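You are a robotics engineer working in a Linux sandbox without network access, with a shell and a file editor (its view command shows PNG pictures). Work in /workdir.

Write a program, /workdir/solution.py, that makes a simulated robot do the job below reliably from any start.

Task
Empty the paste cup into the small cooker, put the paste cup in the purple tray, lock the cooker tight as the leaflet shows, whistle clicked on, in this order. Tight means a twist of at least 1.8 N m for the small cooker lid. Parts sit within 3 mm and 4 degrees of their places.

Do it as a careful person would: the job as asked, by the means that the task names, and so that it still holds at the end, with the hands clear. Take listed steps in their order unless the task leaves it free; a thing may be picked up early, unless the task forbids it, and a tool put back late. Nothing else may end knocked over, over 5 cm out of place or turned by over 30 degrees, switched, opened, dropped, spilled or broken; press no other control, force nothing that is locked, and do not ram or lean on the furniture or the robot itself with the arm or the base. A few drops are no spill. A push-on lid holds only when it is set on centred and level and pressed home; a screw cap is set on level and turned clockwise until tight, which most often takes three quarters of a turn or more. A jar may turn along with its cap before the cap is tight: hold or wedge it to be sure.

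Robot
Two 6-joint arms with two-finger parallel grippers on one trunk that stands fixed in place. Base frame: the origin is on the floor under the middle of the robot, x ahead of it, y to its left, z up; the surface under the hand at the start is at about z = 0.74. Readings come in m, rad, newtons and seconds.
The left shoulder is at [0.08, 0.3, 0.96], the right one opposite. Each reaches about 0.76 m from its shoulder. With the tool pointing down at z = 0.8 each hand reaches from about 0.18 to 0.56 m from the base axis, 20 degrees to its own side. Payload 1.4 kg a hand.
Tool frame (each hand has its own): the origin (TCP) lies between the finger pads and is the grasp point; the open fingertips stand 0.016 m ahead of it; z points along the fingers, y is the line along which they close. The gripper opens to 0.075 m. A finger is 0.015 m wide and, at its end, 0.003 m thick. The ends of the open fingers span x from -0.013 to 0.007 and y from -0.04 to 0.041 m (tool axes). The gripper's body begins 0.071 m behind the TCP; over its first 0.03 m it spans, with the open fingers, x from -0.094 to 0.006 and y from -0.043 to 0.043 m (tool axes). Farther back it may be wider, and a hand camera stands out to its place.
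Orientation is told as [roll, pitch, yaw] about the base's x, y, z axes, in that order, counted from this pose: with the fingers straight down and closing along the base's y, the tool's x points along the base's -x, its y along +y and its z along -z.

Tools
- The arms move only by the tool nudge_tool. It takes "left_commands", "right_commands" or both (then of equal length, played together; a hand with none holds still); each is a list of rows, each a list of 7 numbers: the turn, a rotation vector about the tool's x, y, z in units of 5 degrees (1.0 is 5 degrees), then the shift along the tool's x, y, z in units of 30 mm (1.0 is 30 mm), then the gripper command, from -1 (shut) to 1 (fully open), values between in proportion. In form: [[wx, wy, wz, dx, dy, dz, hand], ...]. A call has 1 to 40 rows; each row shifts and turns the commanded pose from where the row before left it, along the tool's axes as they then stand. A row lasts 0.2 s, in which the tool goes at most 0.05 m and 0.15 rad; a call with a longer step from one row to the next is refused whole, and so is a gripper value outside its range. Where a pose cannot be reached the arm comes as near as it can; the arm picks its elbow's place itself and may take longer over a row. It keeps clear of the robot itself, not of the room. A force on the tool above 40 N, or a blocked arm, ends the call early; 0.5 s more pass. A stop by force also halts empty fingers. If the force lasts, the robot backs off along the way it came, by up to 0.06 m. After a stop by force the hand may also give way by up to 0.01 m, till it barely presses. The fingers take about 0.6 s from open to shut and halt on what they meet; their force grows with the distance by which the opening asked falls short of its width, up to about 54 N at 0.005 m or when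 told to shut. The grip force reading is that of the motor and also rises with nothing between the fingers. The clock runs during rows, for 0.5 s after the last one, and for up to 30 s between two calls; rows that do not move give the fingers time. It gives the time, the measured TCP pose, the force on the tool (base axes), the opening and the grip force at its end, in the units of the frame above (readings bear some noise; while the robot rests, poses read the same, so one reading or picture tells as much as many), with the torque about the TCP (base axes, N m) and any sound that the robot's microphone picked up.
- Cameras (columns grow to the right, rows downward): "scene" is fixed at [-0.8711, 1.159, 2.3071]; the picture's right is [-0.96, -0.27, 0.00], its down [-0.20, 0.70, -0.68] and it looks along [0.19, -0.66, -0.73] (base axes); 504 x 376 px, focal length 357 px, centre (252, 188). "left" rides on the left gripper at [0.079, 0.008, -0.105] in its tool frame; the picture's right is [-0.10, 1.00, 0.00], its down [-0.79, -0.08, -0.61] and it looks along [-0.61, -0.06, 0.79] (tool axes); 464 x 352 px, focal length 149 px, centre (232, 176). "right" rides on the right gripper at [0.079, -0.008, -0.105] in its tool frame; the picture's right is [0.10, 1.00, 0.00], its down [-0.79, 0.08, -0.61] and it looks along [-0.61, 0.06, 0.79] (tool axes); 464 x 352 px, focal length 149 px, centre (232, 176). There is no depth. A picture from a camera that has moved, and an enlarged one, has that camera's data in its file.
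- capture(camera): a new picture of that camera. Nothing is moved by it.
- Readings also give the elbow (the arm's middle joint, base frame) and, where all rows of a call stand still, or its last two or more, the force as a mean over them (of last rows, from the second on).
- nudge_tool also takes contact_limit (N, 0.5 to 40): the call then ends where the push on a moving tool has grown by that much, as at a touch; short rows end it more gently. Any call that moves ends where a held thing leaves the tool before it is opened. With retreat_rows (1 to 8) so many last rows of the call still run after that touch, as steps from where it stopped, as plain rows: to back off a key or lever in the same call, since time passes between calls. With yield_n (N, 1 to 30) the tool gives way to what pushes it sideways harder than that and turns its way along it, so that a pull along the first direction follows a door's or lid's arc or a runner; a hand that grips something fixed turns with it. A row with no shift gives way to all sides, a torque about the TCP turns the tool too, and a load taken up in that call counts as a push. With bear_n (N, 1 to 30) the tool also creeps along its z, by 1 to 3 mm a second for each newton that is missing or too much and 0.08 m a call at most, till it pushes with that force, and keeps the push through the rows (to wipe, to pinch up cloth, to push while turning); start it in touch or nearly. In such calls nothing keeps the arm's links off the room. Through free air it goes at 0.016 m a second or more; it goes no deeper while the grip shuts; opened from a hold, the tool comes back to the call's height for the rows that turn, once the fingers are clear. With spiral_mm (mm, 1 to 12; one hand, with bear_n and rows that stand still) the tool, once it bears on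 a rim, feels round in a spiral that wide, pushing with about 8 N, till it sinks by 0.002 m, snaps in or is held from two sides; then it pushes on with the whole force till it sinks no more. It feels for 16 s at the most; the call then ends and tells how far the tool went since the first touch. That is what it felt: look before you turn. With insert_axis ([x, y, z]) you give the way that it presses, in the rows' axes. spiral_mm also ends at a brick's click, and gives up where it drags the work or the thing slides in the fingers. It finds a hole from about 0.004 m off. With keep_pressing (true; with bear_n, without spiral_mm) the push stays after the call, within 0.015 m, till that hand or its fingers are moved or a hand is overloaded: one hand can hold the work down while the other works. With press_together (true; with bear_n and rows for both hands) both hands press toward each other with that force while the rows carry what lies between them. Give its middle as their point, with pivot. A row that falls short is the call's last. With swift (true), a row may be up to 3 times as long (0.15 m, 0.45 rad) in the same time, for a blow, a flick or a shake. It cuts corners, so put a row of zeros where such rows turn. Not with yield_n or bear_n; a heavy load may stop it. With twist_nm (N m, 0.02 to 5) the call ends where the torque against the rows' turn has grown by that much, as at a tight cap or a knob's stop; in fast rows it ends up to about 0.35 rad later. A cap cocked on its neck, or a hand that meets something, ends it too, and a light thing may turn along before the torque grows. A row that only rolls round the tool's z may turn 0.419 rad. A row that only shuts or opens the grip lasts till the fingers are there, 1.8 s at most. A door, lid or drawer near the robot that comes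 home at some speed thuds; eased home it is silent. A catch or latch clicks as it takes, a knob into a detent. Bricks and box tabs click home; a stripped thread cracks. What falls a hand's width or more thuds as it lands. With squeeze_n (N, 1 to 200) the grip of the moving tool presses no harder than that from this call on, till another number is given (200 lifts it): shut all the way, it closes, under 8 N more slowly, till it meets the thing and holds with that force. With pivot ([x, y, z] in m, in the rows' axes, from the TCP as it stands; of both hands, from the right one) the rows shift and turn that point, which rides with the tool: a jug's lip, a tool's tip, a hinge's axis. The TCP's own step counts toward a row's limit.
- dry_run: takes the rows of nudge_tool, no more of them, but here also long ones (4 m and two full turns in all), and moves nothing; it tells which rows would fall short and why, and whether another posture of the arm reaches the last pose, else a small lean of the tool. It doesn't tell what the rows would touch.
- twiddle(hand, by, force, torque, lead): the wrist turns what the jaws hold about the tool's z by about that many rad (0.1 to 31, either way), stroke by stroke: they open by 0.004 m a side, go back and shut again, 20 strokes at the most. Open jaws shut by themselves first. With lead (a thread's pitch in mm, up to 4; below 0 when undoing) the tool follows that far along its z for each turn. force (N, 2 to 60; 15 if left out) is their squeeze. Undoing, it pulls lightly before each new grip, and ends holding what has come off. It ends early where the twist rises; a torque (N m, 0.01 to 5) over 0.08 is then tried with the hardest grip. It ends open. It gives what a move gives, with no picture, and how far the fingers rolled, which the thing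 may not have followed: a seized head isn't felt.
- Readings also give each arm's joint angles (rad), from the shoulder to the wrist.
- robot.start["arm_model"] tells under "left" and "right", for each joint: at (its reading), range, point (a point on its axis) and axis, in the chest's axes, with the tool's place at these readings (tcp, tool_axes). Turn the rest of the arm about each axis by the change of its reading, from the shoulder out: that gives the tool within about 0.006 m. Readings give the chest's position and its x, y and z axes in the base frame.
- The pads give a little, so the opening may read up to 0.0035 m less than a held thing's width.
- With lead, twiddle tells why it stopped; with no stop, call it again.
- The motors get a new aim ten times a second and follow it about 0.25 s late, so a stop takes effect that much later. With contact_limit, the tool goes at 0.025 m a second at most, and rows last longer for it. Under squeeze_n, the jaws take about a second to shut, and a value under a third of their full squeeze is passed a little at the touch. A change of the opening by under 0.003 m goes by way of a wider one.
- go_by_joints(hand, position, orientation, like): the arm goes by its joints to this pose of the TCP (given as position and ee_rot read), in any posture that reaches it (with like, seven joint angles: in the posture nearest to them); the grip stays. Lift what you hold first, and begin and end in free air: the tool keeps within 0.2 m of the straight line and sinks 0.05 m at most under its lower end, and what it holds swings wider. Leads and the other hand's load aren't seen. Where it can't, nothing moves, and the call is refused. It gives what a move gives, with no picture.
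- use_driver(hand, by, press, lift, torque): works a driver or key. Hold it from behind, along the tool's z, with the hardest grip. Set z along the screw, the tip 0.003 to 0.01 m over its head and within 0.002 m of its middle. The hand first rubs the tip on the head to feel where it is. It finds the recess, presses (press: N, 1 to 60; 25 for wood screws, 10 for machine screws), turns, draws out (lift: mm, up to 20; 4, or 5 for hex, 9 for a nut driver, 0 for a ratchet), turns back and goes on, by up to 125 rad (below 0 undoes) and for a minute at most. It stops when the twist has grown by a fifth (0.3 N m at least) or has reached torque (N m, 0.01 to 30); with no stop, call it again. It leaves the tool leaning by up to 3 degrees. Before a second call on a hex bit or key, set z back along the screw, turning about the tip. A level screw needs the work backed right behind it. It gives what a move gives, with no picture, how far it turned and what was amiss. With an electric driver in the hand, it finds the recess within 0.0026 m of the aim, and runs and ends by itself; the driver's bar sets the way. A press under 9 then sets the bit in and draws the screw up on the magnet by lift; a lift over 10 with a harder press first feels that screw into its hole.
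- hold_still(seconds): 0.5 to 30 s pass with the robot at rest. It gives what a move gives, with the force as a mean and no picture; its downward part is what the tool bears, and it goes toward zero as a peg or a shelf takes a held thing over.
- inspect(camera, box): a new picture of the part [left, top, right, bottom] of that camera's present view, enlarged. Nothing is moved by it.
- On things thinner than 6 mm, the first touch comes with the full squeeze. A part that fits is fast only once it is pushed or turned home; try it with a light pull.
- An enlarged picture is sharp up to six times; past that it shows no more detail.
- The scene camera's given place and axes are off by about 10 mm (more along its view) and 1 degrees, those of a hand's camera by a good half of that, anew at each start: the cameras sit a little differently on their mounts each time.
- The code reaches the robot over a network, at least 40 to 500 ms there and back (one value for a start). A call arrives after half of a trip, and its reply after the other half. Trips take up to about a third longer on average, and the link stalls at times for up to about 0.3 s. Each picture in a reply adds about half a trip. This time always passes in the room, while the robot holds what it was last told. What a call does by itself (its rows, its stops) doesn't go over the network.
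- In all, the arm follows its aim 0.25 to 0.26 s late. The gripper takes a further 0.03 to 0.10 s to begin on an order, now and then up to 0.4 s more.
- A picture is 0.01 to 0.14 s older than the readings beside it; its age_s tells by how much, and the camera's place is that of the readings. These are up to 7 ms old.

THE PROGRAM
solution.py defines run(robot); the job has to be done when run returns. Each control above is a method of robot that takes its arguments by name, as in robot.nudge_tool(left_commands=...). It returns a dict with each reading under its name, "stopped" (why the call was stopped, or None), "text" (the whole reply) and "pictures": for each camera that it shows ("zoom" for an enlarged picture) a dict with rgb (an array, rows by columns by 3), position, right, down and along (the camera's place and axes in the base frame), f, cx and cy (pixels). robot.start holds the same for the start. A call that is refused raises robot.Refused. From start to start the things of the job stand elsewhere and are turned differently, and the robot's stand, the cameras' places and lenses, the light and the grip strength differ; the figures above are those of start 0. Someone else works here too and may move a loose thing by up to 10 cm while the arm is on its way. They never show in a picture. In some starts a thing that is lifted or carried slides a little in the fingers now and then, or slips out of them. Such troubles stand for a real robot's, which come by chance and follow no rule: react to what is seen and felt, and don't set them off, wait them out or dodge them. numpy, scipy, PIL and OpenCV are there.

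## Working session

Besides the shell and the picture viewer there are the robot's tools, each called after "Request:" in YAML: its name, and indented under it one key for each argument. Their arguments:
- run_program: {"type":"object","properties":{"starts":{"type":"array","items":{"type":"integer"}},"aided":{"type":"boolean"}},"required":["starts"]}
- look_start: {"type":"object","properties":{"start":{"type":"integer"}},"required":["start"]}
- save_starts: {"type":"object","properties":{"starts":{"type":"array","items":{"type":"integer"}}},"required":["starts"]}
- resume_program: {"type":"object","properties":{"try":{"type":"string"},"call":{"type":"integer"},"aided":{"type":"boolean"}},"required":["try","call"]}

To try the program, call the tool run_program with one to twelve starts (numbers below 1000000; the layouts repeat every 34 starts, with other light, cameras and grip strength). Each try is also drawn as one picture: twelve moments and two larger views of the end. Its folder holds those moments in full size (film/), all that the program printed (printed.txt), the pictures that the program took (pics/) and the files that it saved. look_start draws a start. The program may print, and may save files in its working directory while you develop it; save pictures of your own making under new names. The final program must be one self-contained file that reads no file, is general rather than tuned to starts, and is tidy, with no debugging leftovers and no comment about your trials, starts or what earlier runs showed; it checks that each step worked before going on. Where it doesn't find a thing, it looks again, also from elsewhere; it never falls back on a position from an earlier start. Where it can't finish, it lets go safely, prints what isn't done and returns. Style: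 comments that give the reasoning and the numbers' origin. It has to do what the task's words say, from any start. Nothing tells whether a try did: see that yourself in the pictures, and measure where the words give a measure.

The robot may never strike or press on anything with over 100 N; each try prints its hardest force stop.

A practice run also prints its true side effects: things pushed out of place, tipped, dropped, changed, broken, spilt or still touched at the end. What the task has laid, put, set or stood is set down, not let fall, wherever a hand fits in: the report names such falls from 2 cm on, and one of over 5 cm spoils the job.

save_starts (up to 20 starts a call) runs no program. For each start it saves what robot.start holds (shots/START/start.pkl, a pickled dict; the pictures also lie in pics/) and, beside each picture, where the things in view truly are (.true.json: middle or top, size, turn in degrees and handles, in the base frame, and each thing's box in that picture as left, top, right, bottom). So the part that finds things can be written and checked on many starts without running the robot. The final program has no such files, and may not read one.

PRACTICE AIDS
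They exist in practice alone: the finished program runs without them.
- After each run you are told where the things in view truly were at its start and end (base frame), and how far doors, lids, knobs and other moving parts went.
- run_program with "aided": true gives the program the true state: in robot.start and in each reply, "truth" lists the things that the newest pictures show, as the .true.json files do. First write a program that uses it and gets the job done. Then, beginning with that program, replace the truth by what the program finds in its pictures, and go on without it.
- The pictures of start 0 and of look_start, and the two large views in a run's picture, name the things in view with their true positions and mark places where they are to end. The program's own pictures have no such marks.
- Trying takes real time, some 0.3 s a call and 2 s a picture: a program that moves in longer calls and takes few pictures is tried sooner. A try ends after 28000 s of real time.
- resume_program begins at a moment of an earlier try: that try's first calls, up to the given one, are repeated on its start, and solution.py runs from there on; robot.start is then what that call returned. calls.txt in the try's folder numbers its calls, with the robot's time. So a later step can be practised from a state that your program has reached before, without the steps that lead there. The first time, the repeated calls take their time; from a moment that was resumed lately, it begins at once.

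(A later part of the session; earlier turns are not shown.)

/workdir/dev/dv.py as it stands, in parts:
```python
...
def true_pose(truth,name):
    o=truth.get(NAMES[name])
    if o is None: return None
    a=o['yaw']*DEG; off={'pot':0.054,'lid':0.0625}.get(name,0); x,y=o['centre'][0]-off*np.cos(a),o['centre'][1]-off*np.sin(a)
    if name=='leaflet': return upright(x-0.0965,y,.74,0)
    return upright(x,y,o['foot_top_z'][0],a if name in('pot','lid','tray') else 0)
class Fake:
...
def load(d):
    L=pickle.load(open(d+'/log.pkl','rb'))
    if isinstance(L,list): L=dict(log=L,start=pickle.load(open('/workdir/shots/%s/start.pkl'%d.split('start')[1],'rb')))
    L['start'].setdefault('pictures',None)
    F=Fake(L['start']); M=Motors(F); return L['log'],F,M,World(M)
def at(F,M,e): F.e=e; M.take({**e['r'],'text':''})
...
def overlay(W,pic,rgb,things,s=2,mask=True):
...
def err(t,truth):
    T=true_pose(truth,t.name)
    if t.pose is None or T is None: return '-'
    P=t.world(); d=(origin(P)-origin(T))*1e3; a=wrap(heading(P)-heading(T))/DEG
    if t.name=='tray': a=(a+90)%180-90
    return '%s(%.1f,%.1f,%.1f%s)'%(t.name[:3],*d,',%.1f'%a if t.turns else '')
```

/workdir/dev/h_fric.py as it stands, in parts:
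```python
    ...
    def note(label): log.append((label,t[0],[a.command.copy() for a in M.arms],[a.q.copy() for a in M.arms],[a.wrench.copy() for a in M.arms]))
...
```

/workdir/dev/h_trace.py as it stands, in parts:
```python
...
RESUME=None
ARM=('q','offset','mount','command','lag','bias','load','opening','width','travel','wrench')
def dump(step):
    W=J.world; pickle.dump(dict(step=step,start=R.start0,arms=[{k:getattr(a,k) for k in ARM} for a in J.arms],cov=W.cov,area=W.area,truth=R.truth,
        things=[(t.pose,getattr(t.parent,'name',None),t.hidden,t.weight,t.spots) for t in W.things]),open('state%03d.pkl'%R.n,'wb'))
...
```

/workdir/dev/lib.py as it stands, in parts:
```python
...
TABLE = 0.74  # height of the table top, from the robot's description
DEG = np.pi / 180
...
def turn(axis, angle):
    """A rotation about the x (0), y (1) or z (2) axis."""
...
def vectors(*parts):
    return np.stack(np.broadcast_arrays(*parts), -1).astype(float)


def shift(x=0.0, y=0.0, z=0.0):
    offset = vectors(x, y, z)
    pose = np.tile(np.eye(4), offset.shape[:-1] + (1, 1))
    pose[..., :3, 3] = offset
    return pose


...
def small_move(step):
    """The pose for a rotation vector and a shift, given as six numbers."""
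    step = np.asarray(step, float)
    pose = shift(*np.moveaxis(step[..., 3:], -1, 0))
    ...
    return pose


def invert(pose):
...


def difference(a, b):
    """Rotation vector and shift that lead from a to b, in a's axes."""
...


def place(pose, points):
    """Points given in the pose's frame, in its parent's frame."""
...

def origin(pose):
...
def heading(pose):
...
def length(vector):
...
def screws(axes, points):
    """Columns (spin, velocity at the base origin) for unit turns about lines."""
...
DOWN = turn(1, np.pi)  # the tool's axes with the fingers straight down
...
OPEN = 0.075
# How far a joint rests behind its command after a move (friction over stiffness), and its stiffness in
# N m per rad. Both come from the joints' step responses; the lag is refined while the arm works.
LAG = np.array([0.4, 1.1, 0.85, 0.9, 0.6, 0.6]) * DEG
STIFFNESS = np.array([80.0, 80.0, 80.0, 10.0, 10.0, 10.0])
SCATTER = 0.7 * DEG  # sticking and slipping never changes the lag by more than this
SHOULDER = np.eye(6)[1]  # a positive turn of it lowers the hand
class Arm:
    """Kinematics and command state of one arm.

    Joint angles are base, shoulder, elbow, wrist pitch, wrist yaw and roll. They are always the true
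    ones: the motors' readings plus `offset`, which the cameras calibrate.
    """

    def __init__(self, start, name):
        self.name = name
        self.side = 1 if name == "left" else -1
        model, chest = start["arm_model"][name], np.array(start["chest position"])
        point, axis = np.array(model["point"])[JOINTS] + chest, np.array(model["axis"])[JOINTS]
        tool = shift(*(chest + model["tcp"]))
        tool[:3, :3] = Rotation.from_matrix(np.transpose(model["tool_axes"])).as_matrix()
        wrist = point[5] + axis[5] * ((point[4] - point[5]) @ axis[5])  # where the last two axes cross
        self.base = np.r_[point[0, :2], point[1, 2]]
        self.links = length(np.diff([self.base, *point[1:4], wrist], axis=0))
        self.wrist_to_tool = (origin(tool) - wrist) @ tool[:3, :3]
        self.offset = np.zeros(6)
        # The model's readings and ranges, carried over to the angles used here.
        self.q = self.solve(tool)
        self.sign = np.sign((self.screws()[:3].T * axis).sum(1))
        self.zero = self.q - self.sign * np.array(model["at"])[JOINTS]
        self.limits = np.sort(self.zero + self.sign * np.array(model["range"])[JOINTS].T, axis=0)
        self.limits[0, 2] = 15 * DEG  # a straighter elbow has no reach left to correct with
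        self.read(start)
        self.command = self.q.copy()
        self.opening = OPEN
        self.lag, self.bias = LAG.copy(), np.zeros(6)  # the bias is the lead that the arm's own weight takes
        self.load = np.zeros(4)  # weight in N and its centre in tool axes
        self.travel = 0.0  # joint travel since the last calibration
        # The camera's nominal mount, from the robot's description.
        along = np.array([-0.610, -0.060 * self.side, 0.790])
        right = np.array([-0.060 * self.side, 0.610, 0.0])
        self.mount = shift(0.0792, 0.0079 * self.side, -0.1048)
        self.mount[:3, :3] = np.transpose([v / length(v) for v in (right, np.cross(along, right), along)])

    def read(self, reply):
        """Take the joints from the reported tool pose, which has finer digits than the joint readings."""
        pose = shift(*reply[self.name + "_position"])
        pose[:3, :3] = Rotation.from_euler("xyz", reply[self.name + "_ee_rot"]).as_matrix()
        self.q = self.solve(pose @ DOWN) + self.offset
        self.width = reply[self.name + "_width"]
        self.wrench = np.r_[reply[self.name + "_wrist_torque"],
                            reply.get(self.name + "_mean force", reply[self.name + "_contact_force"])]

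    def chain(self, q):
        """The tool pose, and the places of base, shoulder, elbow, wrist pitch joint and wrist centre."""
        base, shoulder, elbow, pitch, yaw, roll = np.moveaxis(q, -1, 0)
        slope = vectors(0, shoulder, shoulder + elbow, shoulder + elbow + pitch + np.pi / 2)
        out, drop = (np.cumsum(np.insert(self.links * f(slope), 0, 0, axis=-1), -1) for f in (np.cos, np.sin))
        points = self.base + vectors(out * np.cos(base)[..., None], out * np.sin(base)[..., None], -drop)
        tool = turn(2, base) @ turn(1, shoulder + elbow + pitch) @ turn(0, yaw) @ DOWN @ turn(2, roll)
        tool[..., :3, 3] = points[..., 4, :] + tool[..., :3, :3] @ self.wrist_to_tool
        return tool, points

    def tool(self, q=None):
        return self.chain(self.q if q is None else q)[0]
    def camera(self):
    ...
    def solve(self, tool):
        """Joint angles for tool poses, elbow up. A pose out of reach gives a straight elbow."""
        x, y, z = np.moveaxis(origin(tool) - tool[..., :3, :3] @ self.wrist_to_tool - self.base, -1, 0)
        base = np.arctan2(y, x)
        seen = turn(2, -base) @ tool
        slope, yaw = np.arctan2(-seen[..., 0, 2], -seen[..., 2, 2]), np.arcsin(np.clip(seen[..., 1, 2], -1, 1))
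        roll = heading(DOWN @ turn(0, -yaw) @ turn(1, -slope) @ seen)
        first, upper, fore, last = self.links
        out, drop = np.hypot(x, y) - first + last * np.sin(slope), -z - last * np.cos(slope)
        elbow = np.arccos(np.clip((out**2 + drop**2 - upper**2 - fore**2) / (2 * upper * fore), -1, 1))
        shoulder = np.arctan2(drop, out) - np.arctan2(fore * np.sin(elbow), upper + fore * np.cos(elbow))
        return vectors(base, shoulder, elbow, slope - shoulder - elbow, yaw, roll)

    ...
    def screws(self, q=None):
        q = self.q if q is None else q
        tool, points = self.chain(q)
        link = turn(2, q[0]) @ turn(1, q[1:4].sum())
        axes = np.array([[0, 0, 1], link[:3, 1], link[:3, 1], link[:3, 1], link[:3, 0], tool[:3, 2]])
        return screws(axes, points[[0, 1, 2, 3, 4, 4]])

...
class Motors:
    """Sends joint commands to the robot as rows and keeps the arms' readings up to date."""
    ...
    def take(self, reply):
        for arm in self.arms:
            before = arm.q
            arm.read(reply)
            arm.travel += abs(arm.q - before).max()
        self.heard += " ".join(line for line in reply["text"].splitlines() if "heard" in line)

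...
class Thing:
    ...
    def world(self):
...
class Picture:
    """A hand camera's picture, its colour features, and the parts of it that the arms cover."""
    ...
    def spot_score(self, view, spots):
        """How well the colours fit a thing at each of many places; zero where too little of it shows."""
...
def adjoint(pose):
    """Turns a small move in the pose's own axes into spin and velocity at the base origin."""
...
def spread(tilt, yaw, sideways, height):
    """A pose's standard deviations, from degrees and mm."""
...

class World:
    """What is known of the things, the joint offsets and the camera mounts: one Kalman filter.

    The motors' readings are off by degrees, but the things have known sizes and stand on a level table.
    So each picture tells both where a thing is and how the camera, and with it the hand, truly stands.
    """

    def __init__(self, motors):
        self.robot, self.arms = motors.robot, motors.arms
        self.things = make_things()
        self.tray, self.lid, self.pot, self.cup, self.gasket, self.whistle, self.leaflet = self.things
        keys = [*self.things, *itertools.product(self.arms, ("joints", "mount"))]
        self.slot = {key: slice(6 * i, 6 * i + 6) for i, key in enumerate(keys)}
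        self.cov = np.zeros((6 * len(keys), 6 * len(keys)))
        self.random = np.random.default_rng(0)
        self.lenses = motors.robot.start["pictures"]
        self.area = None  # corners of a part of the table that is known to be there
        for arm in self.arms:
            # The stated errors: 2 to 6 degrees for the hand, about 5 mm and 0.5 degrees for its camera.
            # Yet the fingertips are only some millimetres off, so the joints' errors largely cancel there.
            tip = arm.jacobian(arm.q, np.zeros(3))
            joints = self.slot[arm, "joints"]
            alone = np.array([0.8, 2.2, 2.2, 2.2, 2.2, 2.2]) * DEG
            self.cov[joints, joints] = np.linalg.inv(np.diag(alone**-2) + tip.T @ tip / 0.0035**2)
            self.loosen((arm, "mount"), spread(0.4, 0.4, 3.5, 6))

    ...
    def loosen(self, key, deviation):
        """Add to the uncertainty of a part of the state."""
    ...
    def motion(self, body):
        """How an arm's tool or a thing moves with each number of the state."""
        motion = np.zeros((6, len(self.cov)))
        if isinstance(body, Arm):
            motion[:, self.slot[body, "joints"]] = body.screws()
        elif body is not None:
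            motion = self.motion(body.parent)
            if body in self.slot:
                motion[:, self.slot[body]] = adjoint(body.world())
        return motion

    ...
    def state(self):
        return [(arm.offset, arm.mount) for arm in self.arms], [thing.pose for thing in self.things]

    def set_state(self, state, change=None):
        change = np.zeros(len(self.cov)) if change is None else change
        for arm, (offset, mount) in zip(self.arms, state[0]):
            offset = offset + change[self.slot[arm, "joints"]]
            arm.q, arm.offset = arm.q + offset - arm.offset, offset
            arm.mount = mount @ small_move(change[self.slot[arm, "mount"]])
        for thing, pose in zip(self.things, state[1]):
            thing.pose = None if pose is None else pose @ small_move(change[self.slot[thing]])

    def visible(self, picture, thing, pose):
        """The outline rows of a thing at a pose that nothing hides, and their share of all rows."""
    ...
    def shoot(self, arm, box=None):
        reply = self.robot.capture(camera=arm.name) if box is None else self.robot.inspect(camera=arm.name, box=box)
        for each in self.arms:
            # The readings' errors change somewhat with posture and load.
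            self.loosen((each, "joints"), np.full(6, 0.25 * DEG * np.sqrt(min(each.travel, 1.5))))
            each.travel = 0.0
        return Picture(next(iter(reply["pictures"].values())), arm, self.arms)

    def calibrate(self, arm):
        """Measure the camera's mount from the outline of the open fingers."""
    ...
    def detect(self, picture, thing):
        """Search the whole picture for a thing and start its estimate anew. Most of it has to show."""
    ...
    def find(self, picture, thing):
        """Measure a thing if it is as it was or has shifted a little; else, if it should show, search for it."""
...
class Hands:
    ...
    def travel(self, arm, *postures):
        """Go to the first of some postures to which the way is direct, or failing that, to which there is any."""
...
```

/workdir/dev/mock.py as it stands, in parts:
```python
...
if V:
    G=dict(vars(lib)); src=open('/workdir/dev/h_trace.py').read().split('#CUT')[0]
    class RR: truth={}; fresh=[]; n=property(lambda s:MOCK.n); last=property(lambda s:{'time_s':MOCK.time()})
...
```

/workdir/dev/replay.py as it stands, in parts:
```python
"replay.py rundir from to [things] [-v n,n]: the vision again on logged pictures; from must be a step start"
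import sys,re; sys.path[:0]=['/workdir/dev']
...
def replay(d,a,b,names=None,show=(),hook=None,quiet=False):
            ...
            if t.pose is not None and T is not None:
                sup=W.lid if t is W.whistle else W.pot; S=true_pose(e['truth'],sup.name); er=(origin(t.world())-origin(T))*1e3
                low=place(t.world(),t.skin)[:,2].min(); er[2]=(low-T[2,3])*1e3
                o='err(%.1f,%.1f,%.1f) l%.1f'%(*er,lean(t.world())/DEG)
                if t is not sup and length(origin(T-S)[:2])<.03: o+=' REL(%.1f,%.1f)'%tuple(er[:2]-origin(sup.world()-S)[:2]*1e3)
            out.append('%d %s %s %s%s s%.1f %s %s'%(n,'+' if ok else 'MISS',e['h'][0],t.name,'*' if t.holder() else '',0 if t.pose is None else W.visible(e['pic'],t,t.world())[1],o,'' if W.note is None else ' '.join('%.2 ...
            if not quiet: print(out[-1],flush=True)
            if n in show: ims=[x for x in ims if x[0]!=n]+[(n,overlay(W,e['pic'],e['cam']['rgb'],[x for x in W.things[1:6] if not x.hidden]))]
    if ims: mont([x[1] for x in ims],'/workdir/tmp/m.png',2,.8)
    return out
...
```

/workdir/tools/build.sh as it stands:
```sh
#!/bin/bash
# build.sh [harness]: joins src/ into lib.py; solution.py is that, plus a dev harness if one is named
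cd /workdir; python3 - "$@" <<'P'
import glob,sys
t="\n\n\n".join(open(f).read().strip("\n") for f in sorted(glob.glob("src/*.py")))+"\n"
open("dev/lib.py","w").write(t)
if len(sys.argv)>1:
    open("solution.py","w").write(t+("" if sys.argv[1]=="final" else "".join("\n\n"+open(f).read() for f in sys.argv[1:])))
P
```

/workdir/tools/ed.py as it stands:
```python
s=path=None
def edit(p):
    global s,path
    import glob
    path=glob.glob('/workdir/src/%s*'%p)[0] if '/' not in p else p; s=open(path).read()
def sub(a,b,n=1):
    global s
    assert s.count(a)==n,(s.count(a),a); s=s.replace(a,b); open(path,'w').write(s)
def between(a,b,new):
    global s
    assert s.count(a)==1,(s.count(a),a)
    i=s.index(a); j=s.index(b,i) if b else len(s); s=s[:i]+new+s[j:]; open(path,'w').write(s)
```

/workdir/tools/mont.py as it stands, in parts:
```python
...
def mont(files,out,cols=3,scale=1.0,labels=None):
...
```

```bash
cd /workdir && PYTHONPATH=tools python3 - <<'E'
from ed import *
edit('20')
between("# How far a joint rests behind","STIFFNESS =",'''# How far a joint rests behind its command after a move (friction over stiffness, and play), and its stiffness
# in N m per rad. Both come from the joints' step responses; the lag is refined while the arm works.
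LAG = np.array([0.6, 1.15, 0.9, 0.9, 0.75, 0.6]) * DEG
''')
sub('''SCATTER = 0.7''','''PLAY = np.array([0.19, 0.07, 0.04, 0.04, 0.15, 0.0]) * DEG  # by this a link trails its motor, as the cameras measure
SCATTER = 0.7''')
sub('''    ones: the motors' readings plus `offset`, which the cameras calibrate.
''','''    ones: the motors' readings less their play, plus `offset`. The cameras calibrate that offset, the pose
    of the arm's `foot`, and the `mount` of its camera.
''')
sub('''        self.links = length(''','''        self.foot = shift(*self.base)
        self.links = length(''')
sub('''        self.offset = np.zeros(6)
''','''        self.offset, self.play = np.zeros(6), np.zeros(6)
''')
sub('''        self.read(start)
        self.command''','''        self.reading = self.sensed(start)
        self.read(start)
        self.command''')
sub('''        self.travel = 0.0  # joint travel since the last calibration
''','''        self.travel = np.zeros(6)  # of each joint, since the last picture
''')
between('''    def read(self, reply):''','''        self.width = reply''','''    def sensed(self, reply):
        """The motors' angles, from the reported tool pose, which has finer digits than the joint readings."""
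        pose = shift(*reply[self.name + "_position"] - self.base)
        pose[:3, :3] = Rotation.from_euler("xyz", reply[self.name + "_ee_rot"]).as_matrix()
        return self.solve(self.foot @ pose @ DOWN)

    def read(self, reply):
        before, self.reading = self.reading, self.sensed(reply)
        self.play = np.clip(self.play + self.reading - before, -PLAY, PLAY)
        self.q = self.reading - self.play + self.offset
''')
sub('''points = self.base + vectors(''','''points = vectors(''')
sub('''        return tool, points

''','''        return self.foot @ tool, place(self.foot, points)

''')
sub('''        x, y, z = np.moveaxis(origin(tool) - tool[..., :3, :3] @ self.wrist_to_tool - self.base, -1, 0)
''','''        tool = invert(self.foot) @ tool
        x, y, z = np.moveaxis(origin(tool) - tool[..., :3, :3] @ self.wrist_to_tool, -1, 0)
''')
sub('''link = turn(2, q[0]) @ turn(1, q[1:4].sum())
        axes = np.array([[0, 0, 1], link''','''link = self.foot @ turn(2, q[0]) @ turn(1, q[1:4].sum())
        axes = np.array([self.foot[:3, 2], link''')
sub("arm.travel += abs(arm.q - before).max()","arm.travel += abs(arm.q - before)")
edit('40')
sub('''"""What is known of the things, the joint offsets and the camera mounts: one Kalman filter.''','''"""What is known of the things and of the arms' errors: one Kalman filter.''')
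sub('''("joints", "mount"))]''','''("joints", "foot", "mount"))]''')
between('''            # The stated errors: 2 to 6''','''            self.loosen((arm, "mount")''','''            # The stated errors: 2 to 6 degrees for the hand, mostly from the wrist; about 5 mm and 0.5 degrees
            # for its camera. Yet the fingertips start only some millimetres off, so the errors cancel there.
            both = np.r_[self.slot[arm, "joints"], self.slot[arm, "foot"]]
            alone = np.r_[np.array([0.4, 1.0, 0.7, 3.2, 1.5, 3.0]) * DEG, spread(0.8, 0, 15, 8) + 1e-6]
            tip = (adjoint(invert(arm.tool())) @ self.motion(arm))[3:, both]
            self.cov[np.ix_(both, both)] = np.linalg.inv(np.diag(alone**-2) + tip.T @ tip / 0.0035**2)
''')
sub('''            motion[:, self.slot[body, "joints"]] = body.screws()
''','''            motion[:, self.slot[body, "joints"]] = body.screws()
            motion[:, self.slot[body, "foot"]] = adjoint(body.foot)
''')
sub("[(arm.offset, arm.mount) for arm","[(arm.offset, arm.foot, arm.mount) for arm")
sub("for arm, (offset, mount) in zip","for arm, (offset, foot, mount) in zip")
sub('''            arm.mount = mount @''','''            arm.foot = foot @ small_move(change[self.slot[arm, "foot"]])
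            arm.mount = mount @''')
between('''            # The readings' errors change somewhat''','''        return Picture(next''','''            # The errors change somewhat with the posture, and a joint that has moved may lie elsewhere in its play.
            drift = DRIFT * np.sqrt(min(each.travel.max(), 1.5))
            self.loosen((each, "joints"), np.hypot(drift, 0.7 * np.minimum(each.travel, PLAY)))
            each.travel = np.zeros(6)
''')
sub('''class World:''','''DRIFT = 0.15 * DEG


class World:''')
edit('/workdir/dev/h_trace.py')
sub("ARM=('q','offset',","ARM=('q','foot','play','reading','offset',")
E
tools/build.sh; cat > tmp/e5.py <<'E'
"filter consistency on the kinematic runs: error of the predicted view before each picture"
import sys; sys.path[:0]=['dev']
from replay import *
if len(sys.argv)>2: lib.DRIFT=float(sys.argv[2])*DEG
for d in sys.argv[1].split(','):
    L=pickle.load(open('runs/028_start%s/log.pkl'%d,'rb')); L['start']['pictures']=None; F=Fake(L['start']); M=Motors(F); W=World(M); moves=dict(L['moves']); truth=L['log'][-1]['truth']
    S=[];miss=0;P=[]
    for k,e in enumerate(L['log']):
        if 24<k<44 or k>66: continue
        for n in sorted(moves):
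            if n<e['n']: M.take({**moves.pop(n),'text':''})
        F.e=e; arm=M.arms[e['h']=='right']
        if k<2: W.calibrate(arm); continue
        pic=W.shoot(arm); before=arm.tool(); first=True
        for t in W.things[:6]:
            W.note=None; ok=W.find(pic,t)
            if ok: S.append(W.note[1]) if W.note else 0
            elif t.pose is not None and W.visible(pic,t,t.world())[1]>.5: miss+=1
        P.append(length(origin(arm.tool()-before))*1e3)
        if k in(3,6): print('  k',k,' '.join('%s %s'%(t.name,err(t,truth)) for t in W.things[:6]))
    print(d,'surprise med %.1f p90 %.1f miss %d  tip jump med %.1f p90 %.1f'%(np.median(S),np.percentile(S,90),miss,np.median(P),np.percentile(P,90)),' '.join('%s %s'%(t.name,err(t,truth)) for t in W.things[:6]))
    for a in M.arms: print('    ',(a.offset/DEG).round(1),(difference(shift(*a.base),a.foot)*np.repeat([1/DEG,1e3],3)).round(1))
E
export OMP_NUM_THREADS=1 OPENBLAS_NUM_THREADS=1; time (python3 tmp/e5.py 5,3 > tmp/a.txt & python3 tmp/e5.py 6,0 > tmp/b.txt; wait); cat tmp/a.txt tmp/b.txt
```

```text
  k 3 tray tra(4.9,2.1,0.0,0.3) lid - pot pot(8.1,1.9,0.0,0.6) cup cup(6.9,0.9,-0.0) gasket gas(4.4,1.5,-0.9) whistle -
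  k 6 tray tra(2.4,2.6,0.0,0.4) lid lid(28.6,750.3,-0.4,-173.5) pot pot(5.9,3.5,0.3,0.4) cup cup(4.6,2.1,-0.1) gasket gas(2.0,3.2,1.0) whistle whi(2.4,4.0,-0.1)
5 surprise med 2.0 p90 8.0 miss 14  tip jump med 1.2 p90 3.5 tray tra(-7.2,5.3,1.0,0.6) lid lid(18.6,755.2,-3.4,-175.1) pot pot(-0.7,4.4,-0.2,0.9) cup cup(-1.4,4.6,0.6) gasket gas(-6.6,3.9,0.5) whistle whi(-7.5,6.0,0.0)
     [ 0.1  0.2 -0.1  0.6  0.6 -4.3] [ 0.2 -0.5 -0.  -2.6  2.5 -1.8]
     [0.3 0.3 0.3 4.3 0.9 4.8] [-0.4 -1.  -0.  16.  -5.5 -5.2]
  k 3 tray tra(5.0,-0.4,0.0,-0.3) lid lid(2.0,0.7,0.0,-0.9) pot pot(3.7,-0.4,0.1,-0.1) cup cup(2.3,0.4,-0.1) gasket gas(3.8,-0.4,-0.3) whistle whi(3.6,-0.0,-0.0)
  k 6 tray tra(3.1,-1.8,0.0,-0.5) lid lid(-2.5,0.2,-0.1,-1.1) pot pot(0.6,-1.5,0.1,-0.4) cup cup(-0.5,-0.8,-0.1) gasket gas(2.5,-2.0,0.5) whistle whi(3.4,-1.5,0.0)
3 surprise med 2.0 p90 7.0 miss 1  tip jump med 1.4 p90 3.3 tray tra(1.0,-1.7,0.4,0.1) lid lid(0.5,1.2,-0.2,-0.3) pot pot(0.7,0.4,-0.3,-0.0) cup cup(0.1,0.6,0.4) gasket gas(0.7,-0.1,-0.7) whistle whi(0.6,-0.1,-1.6)
     [ 0.4  0.9  0.5  3.1 -2.3 -1.9] [ 0.3 -1.6 -0.  15.   4.  -3.6]
     [-0.2  0.5 -0.4 -3.   0.7  1.8] [ -0.5  -0.7   0.  -14.2  -0.8  -1.8]
  k 3 tray tra(2.4,-0.2,-0.0,0.4) lid lid(8.4,-3.8,-0.1,0.4) pot pot(7.6,-2.0,0.1,0.5) cup cup(6.5,-0.9,-0.0) gasket gas(2.6,0.0,-1.3) whistle -
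  k 6 tray tra(-0.2,-0.4,-0.0,0.2) lid lid(1.3,-1.2,-0.1,0.2) pot pot(1.9,-1.2,0.4,0.2) cup cup(2.2,-3.4,-0.1) gasket gas(0.8,0.1,-0.4) whistle whi(-0.6,-0.7,-0.1)
6 surprise med 2.0 p90 8.0 miss 4  tip jump med 1.8 p90 3.5 tray tra(-1.9,-0.4,0.2,-1.4) lid lid(2.9,1.8,0.1,0.2) pot pot(2.7,-0.3,-0.4,0.2) cup cup(2.0,0.8,1.3) gasket gas(1.0,1.8,-0.3) whistle whi(0.7,4.3,-0.8)
     [ 0.1  0.5  0.6  2.  -0.9 -1.5] [-0.2 -0.8  0.   9.9  4.4 -2.4]
     [-0.1 -0.   0.3  5.7 -0.3  2. ] [-0.3 -0.7  0.  24.6  0.1 -7.2]
  k 3 tray tra(2.8,-0.9,0.2,-0.4) lid lid(4.8,-1.4,-0.0,-0.4) pot pot(3.9,-2.4,-0.1,0.0) cup cup(2.7,-1.0,-0.0) gasket gas(2.6,-0.9,-0.1) whistle whi(2.8,-2.0,-0.1)
  k 6 tray tra(-1.2,0.3,0.1,0.1) lid lid(4.6,0.0,-0.0,-0.0) pot pot(2.9,-0.9,-0.1,0.1) cup cup(2.4,0.7,0.0) gasket gas(1.5,1.1,-0.1) whistle whi(1.0,0.1,-0.0)
0 surprise med 1.0 p90 7.0 miss 0  tip jump med 1.3 p90 2.7 tray tra(-0.2,2.1,0.3,-0.6) lid lid(1.6,3.0,-0.5,-0.4) pot pot(0.1,1.6,-0.2,0.2) cup cup(-1.0,1.3,-0.1) gasket gas(-0.5,2.6,0.5) whistle whi(-0.7,1.8,-0.9)
     [-0.1  0.  -0.2  3.2 -0.4  2.6] [ 0.  -0.3  0.  10.4  2.2 -2.9]
     [-0.1  0.3  0.2  0.2 -0.   0.9] [-0.  -0.8 -0.  -1.2  2.1 -3.7]
real	2m8.767s
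user	3m54.649s
sys	0m1.033s
```

```bash
cd /workdir && cat > tmp/e6.py <<'E'
import sys; sys.path[:0]=['dev']
from replay import *
L=pickle.load(open('runs/028_start5/log.pkl','rb')); L['start']['pictures']=None; F=Fake(L['start']); M=Motors(F); W=World(M); moves=dict(L['moves']); truth=L['log'][-1]['truth']; ims=[]
_m=World.match
def m(s,p,t,*a):
    r=_m(s,p,t,*a)
    if t is s.lid: print('   match',origin(r[0]),r[1])
    return r
World.match=m
for k,e in enumerate(L['log'][:6]):
        for n in sorted(moves):
            if n<e['n']: M.take({**moves.pop(n),'text':''})
        F.e=e; arm=M.arms[e['h']=='right']
        if k<2: W.calibrate(arm); continue
        pic=W.shoot(arm)
        for t in W.things[:6]:
            W.note=None; ok=W.find(pic,t); print(k,e['h'],t.name,ok,err(t,truth),W.note)
        ims.append(overlay(W,pic,e['cam']['rgb'],W.things[:6]))
mont(ims,'tmp/m.png',2,.8)
E
python3 tmp/e6.py
```

```text
2 right tray False - None
   match [ 0.5851 -0.6202  0.7554] 0.5874836
2 right lid False - ([(np.float64(0.68), np.float32(0.65)), (np.float64(0.3), np.float32(0.37))], 6)
2 right pot True pot(-0.7,11.0,0.0,3.4) ([(np.float64(0.96), np.float32(0.61)), (np.float64(0.85), np.float32(0.78))], 4)
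2 right cup True cup(6.8,7.4,0.0) ([(np.float64(0.93), np.float32(0.59))], 0)
2 right gasket False - None
2 right whistle False - None
3 left tray True tra(-3.9,-8.9,-0.0,-3.4) ([(np.float64(1.0), np.float32(1.24))], 0)
   match [0.3291 0.2239 0.7386] 0.30672196
   match [ 0.4028 -0.1615  0.7376] 0.278304
   match [0.3852 0.1572 0.7403] 0.3429571
3 left lid False - None
3 left pot True pot(8.0,2.3,-0.0,0.5) ([(np.float64(0.87), np.float32(0.67)), (np.float64(1.0), np.float32(1.08))], 4)
3 left cup True cup(6.4,2.2,-0.0) ([(np.float64(0.92), np.float32(0.33))], 0)
3 left gasket True gas(4.7,1.8,-0.7) ([(np.float64(0.95), np.float32(0.65))], 0)
3 left whistle False - None
4 left tray True tra(2.1,1.8,-0.0,0.3) ([(np.float64(0.99), np.float32(1.23))], 5)
   match [0.6252 0.4702 0.7392] 0.21823213
   match [0.5446 0.1358 0.7387] 0.46503225
   match [0.3923 0.171  0.7391] 0.28734073
4 left lid True lid(23.7,742.5,-0.0,-169.2) ([(np.float64(0.52), np.float32(0.54)), (np.float64(0.48), np.float32(0.18))], 0)
4 left pot True pot(5.7,1.8,0.0,0.5) ([(np.float64(0.86), np.float32(0.62)), (np.float64(1.0), np.float32(1.07))], 1)
4 left cup True cup(4.0,1.7,0.0) ([(np.float64(0.92), np.float32(0.61))], 1)
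4 left gasket True gas(1.6,3.8,1.4) ([(np.float64(0.99), np.float32(0.69))], 5)
4 left whistle True whi(2.7,4.2,0.0) ([(np.float64(0.96), np.float32(0.72))], 0)
5 left tray True tra(2.9,3.0,-0.0,0.1) ([(np.float64(1.0), np.float32(1.2))], 1)
   match [0.5449 0.1374 0.7397] 0.35206437
   match [0.5484 0.1427 0.7391] 0.52462167
5 left lid True lid(28.8,750.5,-0.2,-173.4) ([(np.float64(0.59), np.float32(0.55)), (np.float64(0.49), np.float32(0.21))], 5)
5 left pot True pot(5.1,3.9,0.2,0.5) ([(np.float64(0.96), np.float32(0.43))], 8)
5 left cup False cup(3.9,3.3,0.1) None
5 left gasket True gas(1.4,2.9,0.8) ([(np.float64(0.97), np.float32(0.64))], 2)
5 left whistle True whi(2.1,3.9,-0.0) ([(np.float64(0.93), np.float32(0.85))], 1)
```

View /workdir/tmp/m.png

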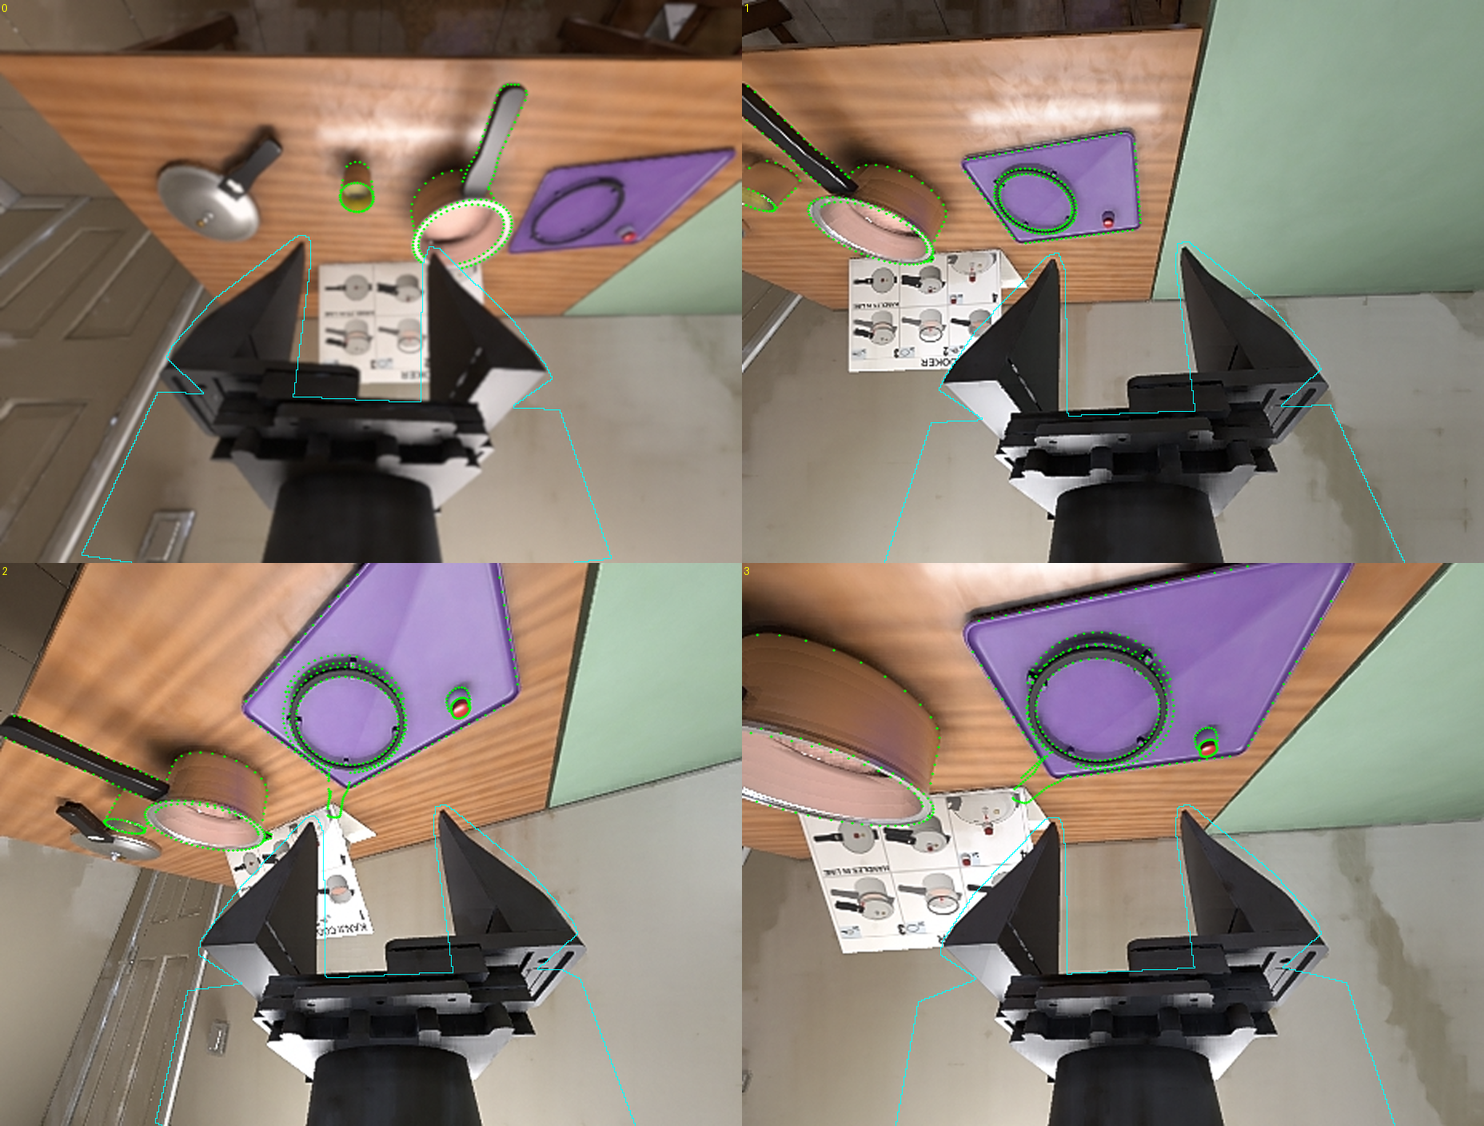

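```bash
cd /workdir && cat > tmp/e7.py <<'E'
"detect from scratch in calibrated pictures: merit of true and false detections"
import sys; sys.path[:0]=['dev']
from replay import *
out=[]
_f=World.fit
def f(s,*a): s.merit=_f(s,*a); return s.merit
World.fit=f
_m=World.match
def m(s,*a): r=_m(s,*a); s.best=max(s.best,r[1]); return r
World.match=m; World.best=0
for d in sys.argv[1].split(','):
    L=pickle.load(open('runs/028_start%s/log.pkl'%d,'rb')); L['start']['pictures']=None; F=Fake(L['start']); M=Motors(F); W=World(M); truth=L['log'][-1]['truth']
    D={e['n']:e for e in pickle.load(open('tmp/off_028_start%s.pkl'%d,'rb'))}
    for k,e in enumerate(L['log']):
        if e['n'] not in D or k%2: continue
        at(F,M,e); arm=M.arms[e['h']=='right']; x=D[e['n']]; arm.offset=x['off']; arm.q=x['q']+x['off']; arm.mount=x['mount']
        pic=Picture(e['cam'],arm,M.arms); st=None
        for t in W.things[:6]:
            for u in W.things: u.pose=None
            W.leaflet.pose=true_pose(truth,'leaflet'); W.tray.pose=true_pose(truth,'tray') if t is not W.tray else None
            W.cov[:]=0; W.loosen((arm,'joints'),np.full(6,.4*DEG)); arm.offset=x['off']; arm.q=x['q']+x['off']; W.best=0
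            T=true_pose(truth,t.name); share=W.visible(pic,t,T)[1]; near=length(origin(T)-origin(arm.camera()))/(arm.camera()[2,3]-TABLE)
            ok=W.detect(pic,t); er=None
            if ok: er=(length(origin(t.pose-T)),abs((heading(invert(T)@t.pose)+np.pi/2*(t is W.tray))%(np.pi*(2-(t is W.tray)))-np.pi/2*(t is W.tray)) if t is W.tray else abs(heading(invert(T)@t.pose))*t.turns)
            out.append((d,e['n'],t.name,ok,er,W.merit if ok else 0,W.best,pic.spot_score(invert(arm.camera())@t.pose,t.spots) if ok else 0,share,near,W.note if ok else None))
pickle.dump(out,open('tmp/e7_%s.pkl'%sys.argv[1][0],'wb'))
E
export OMP_NUM_THREADS=1 OPENBLAS_NUM_THREADS=1; time (python3 tmp/e7.py 5,3 > tmp/a.txt 2>&1 & python3 tmp/e7.py 6,0 > tmp/b.txt 2>&1; wait); cat tmp/a.txt tmp/b.txt; cat > tmp/e8.py <<'E'
import pickle,numpy as np
O=pickle.load(open('tmp/e7_5.pkl','rb'))+pickle.load(open('tmp/e7_6.pkl','rb'))
for t in 'tray lid pot cup gasket whistle'.split():
    X=[o for o in O if o[2]==t]; good=[o for o in X if o[3] and o[4][0]<.015 and o[4][1]<.1]; bad=[o for o in X if o[3] and o not in good]; miss=[o for o in X if not o[3] and o[8]>.7 and o[9]<1.5]
    p=lambda k:np.percentile([o[k] for o in good],[0,5,25,50]).round(2)
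    print(t,len(X),'good',len(good),'merit',p(5),'score',p(6),'spot',p(7),'missed',[(o[0],o[1],round(float(o[6]),2)) for o in miss])
    for o in bad: print('    BAD',o[0],o[1],np.round(o[4],3),np.round(o[5:10],2))
E
python3 tmp/e8.py
```

```text
tray 165 good 80 merit [0.71 0.87 0.97 0.99] score [0.89 1.18 1.22 1.23] spot [0.   0.   0.77 0.81] missed [('5', 36, 0.67), ('5', 76, 0.51), ('3', 80, 0.75), ('6', 44, 0.53), ('0', 114, 0.74)]
    BAD 5 12 [0.023 0.055] [0.88 1.16 0.79 0.7  1.51]
    BAD 3 157 [0.065 0.001] [0.71 0.86 0.69 1.   1.89]
lid 165 good 37 merit [0.72 0.8  0.87 0.92] score [0.52 0.63 0.87 0.9 ] spot [0.43 0.58 0.7  0.75] missed []
    BAD 5 24 [0.741 2.99 ] [0.81 0.52 0.02 1.   2.83]
    BAD 5 32 [0.741 2.979] [0.72 0.52 0.1  1.   3.24]
    BAD 5 44 [0.744 2.99 ] [ 0.74  0.57 -0.03  0.27  3.29]
    BAD 5 52 [0.744 3.062] [ 0.63  0.62 -0.    0.    4.04]
    BAD 5 72 [0.737 2.995] [0.7  0.48 0.05 1.   3.38]
    BAD 3 8 [0.66  0.366] [0.68 0.55 0.08 0.82 2.66]
    BAD 3 44 [0.663 0.359] [0.74 0.58 0.05 0.   2.64]
    BAD 6 129 [0.034 0.073] [0.65 0.5  0.43 1.   1.79]
    BAD 0 9 [0.605 1.97 ] [0.71 0.52 0.05 0.   2.79]
    BAD 0 17 [0.61  1.964] [0.58 0.49 0.07 0.25 2.42]
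    BAD 0 29 [0.599 1.97 ] [0.72 0.45 0.17 1.   2.7 ]
    BAD 0 37 [0.606 1.965] [0.67 0.48 0.05 0.49 2.84]
    BAD 0 150 [2.000e-03 2.021e+00] [0.66 0.67 0.89 0.35 1.64]
    BAD 0 154 [0.044 0.049] [0.55 0.61 0.61 0.98 1.82]
pot 165 good 23 merit [0.86 0.9  0.91 0.93] score [0.57 0.63 0.7  0.76] spot [0.   0.04 0.47 0.51] missed [('5', 76, 0.57), ('5', 105, 0.59), ('5', 137, 0.53), ('3', 93, 0.54), ('3', 97, 0.6), ('3', 113, 0.58), ('6', 64, 0.61), ('6', 80, 0.7), ('6', 88, 0.56), ('0', 94, 0.5), ('0', 158, 0.45)]
    BAD 5 129 [1.000e-03 1.695e+00] [0.8  0.58 0.55 0.78 1.24]
cup 165 good 33 merit [0.45 0.62 0.85 0.89] score [0.43 0.46 0.56 0.65] spot [0.31 0.4  0.52 0.64] missed [('0', 122, 0.0), ('0', 126, 0.0), ('0', 150, 0.0)]
gasket 165 good 83 merit [0.73 0.85 0.92 0.95] score [0.52 0.67 0.75 0.79] spot [0.33 0.41 0.46 0.49] missed []
    BAD 3 141 [0.669 0.   ] [0.47 0.49 0.27 0.17 3.47]
    BAD 6 133 [0.434 0.   ] [0.58 0.4  0.29 0.43 2.12]
    BAD 6 137 [0.439 0.   ] [0.48 0.4  0.24 1.   1.82]
    BAD 0 94 [0.313 0.   ] [0.51 0.41 0.21 0.4  1.24]
whistle 165 good 66 merit [0.8  0.83 0.91 0.93] score [0.43 0.57 0.75 0.8 ] spot [0.29 0.42 0.5  0.58] missed []
    BAD 5 12 [0.034 0.   ] [0.96 0.9  0.67 1.   1.47]
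real	3m43.682s
user	7m13.112s
sys	0m1.895s
```

```bash
cd /workdir && cat > tmp/e8.py <<'E'
import pickle,numpy as np
O=pickle.load(open('tmp/e7_5.pkl','rb'))+pickle.load(open('tmp/e7_6.pkl','rb'))
for t in 'lid pot cup'.split():
    X=[o for o in O if o[2]==t]; good=[o for o in X if o[3] and o[4][0]<.015 and o[4][1]<.1]; bad=[o for o in X if o[3] and o not in good]
    print(t,np.percentile([np.ravel(o[10][0]) for o in good],[0,5,25,50],axis=0).round(2).tolist(), 'near',np.percentile([o[9] for o in good],[50,90,100]).round(2))
    for o in bad: print('    BAD',o[0],o[1],np.round(o[4],3),np.ravel(o[10][0]).round(2))
    if t=='cup': print([(o[0],o[1],round(o[5],2),round(o[9],2)) for o in good if o[5]<.75])
E
python3 tmp/e8.py
```

```text
lid [[0.76, 0.49, 0.55, 0.54], [0.81, 0.65, 0.65, 0.63], [0.9, 0.81, 0.82, 0.77], [0.94, 0.88, 0.9, 0.87]] near [1.27 1.6  1.67]
    BAD 5 24 [0.741 2.99 ] [0.91 0.67 0.61 0.14]
    BAD 5 32 [0.741 2.979] [0.82 0.61 0.48 0.2 ]
    BAD 5 44 [0.744 2.99 ] [0.81 0.72 0.61 0.15]
    BAD 5 52 [0.744 3.062] [0.73 0.77 0.45 0.18]
    BAD 5 72 [0.737 2.995] [0.76 0.58 0.56 0.19]
    BAD 3 8 [0.66  0.366] [0.8  0.67 0.43 0.2 ]
    BAD 3 44 [0.663 0.359] [0.87 0.71 0.47 0.18]
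    BAD 6 129 [0.034 0.073] [0.57 0.31 0.8  0.73]
    BAD 0 9 [0.605 1.97 ] [0.83 0.6  0.45 0.2 ]
    BAD 0 17 [0.61  1.964] [0.66 0.61 0.45 0.19]
    BAD 0 29 [0.599 1.97 ] [0.81 0.51 0.5  0.18]
    BAD 0 37 [0.606 1.965] [0.73 0.59 0.57 0.23]
    BAD 0 150 [2.000e-03 2.021e+00] [0.84 1.   0.49 0.24]
    BAD 0 154 [0.044 0.049] [0.53 0.57 0.58 0.86]
pot [[0.81, 0.48, 0.76, 0.73], [0.86, 0.53, 0.85, 0.74], [0.9, 0.6, 0.94, 0.85], [0.93, 0.64, 0.98, 0.98]] near [1.26 1.45 1.62]
    BAD 5 129 [1.000e-03 1.695e+00] [0.92 0.69 0.54 0.28]
cup [[0.45, 0.28], [0.62, 0.35], [0.85, 0.46], [0.89, 0.55]] near [1.23 1.51 1.63]
[('5', 129, np.float64(0.55), np.float64(1.52)), ('3', 89, np.float64(0.45), np.float64(1.49)), ('6', 88, np.float64(0.67), np.float64(1.41))]
```

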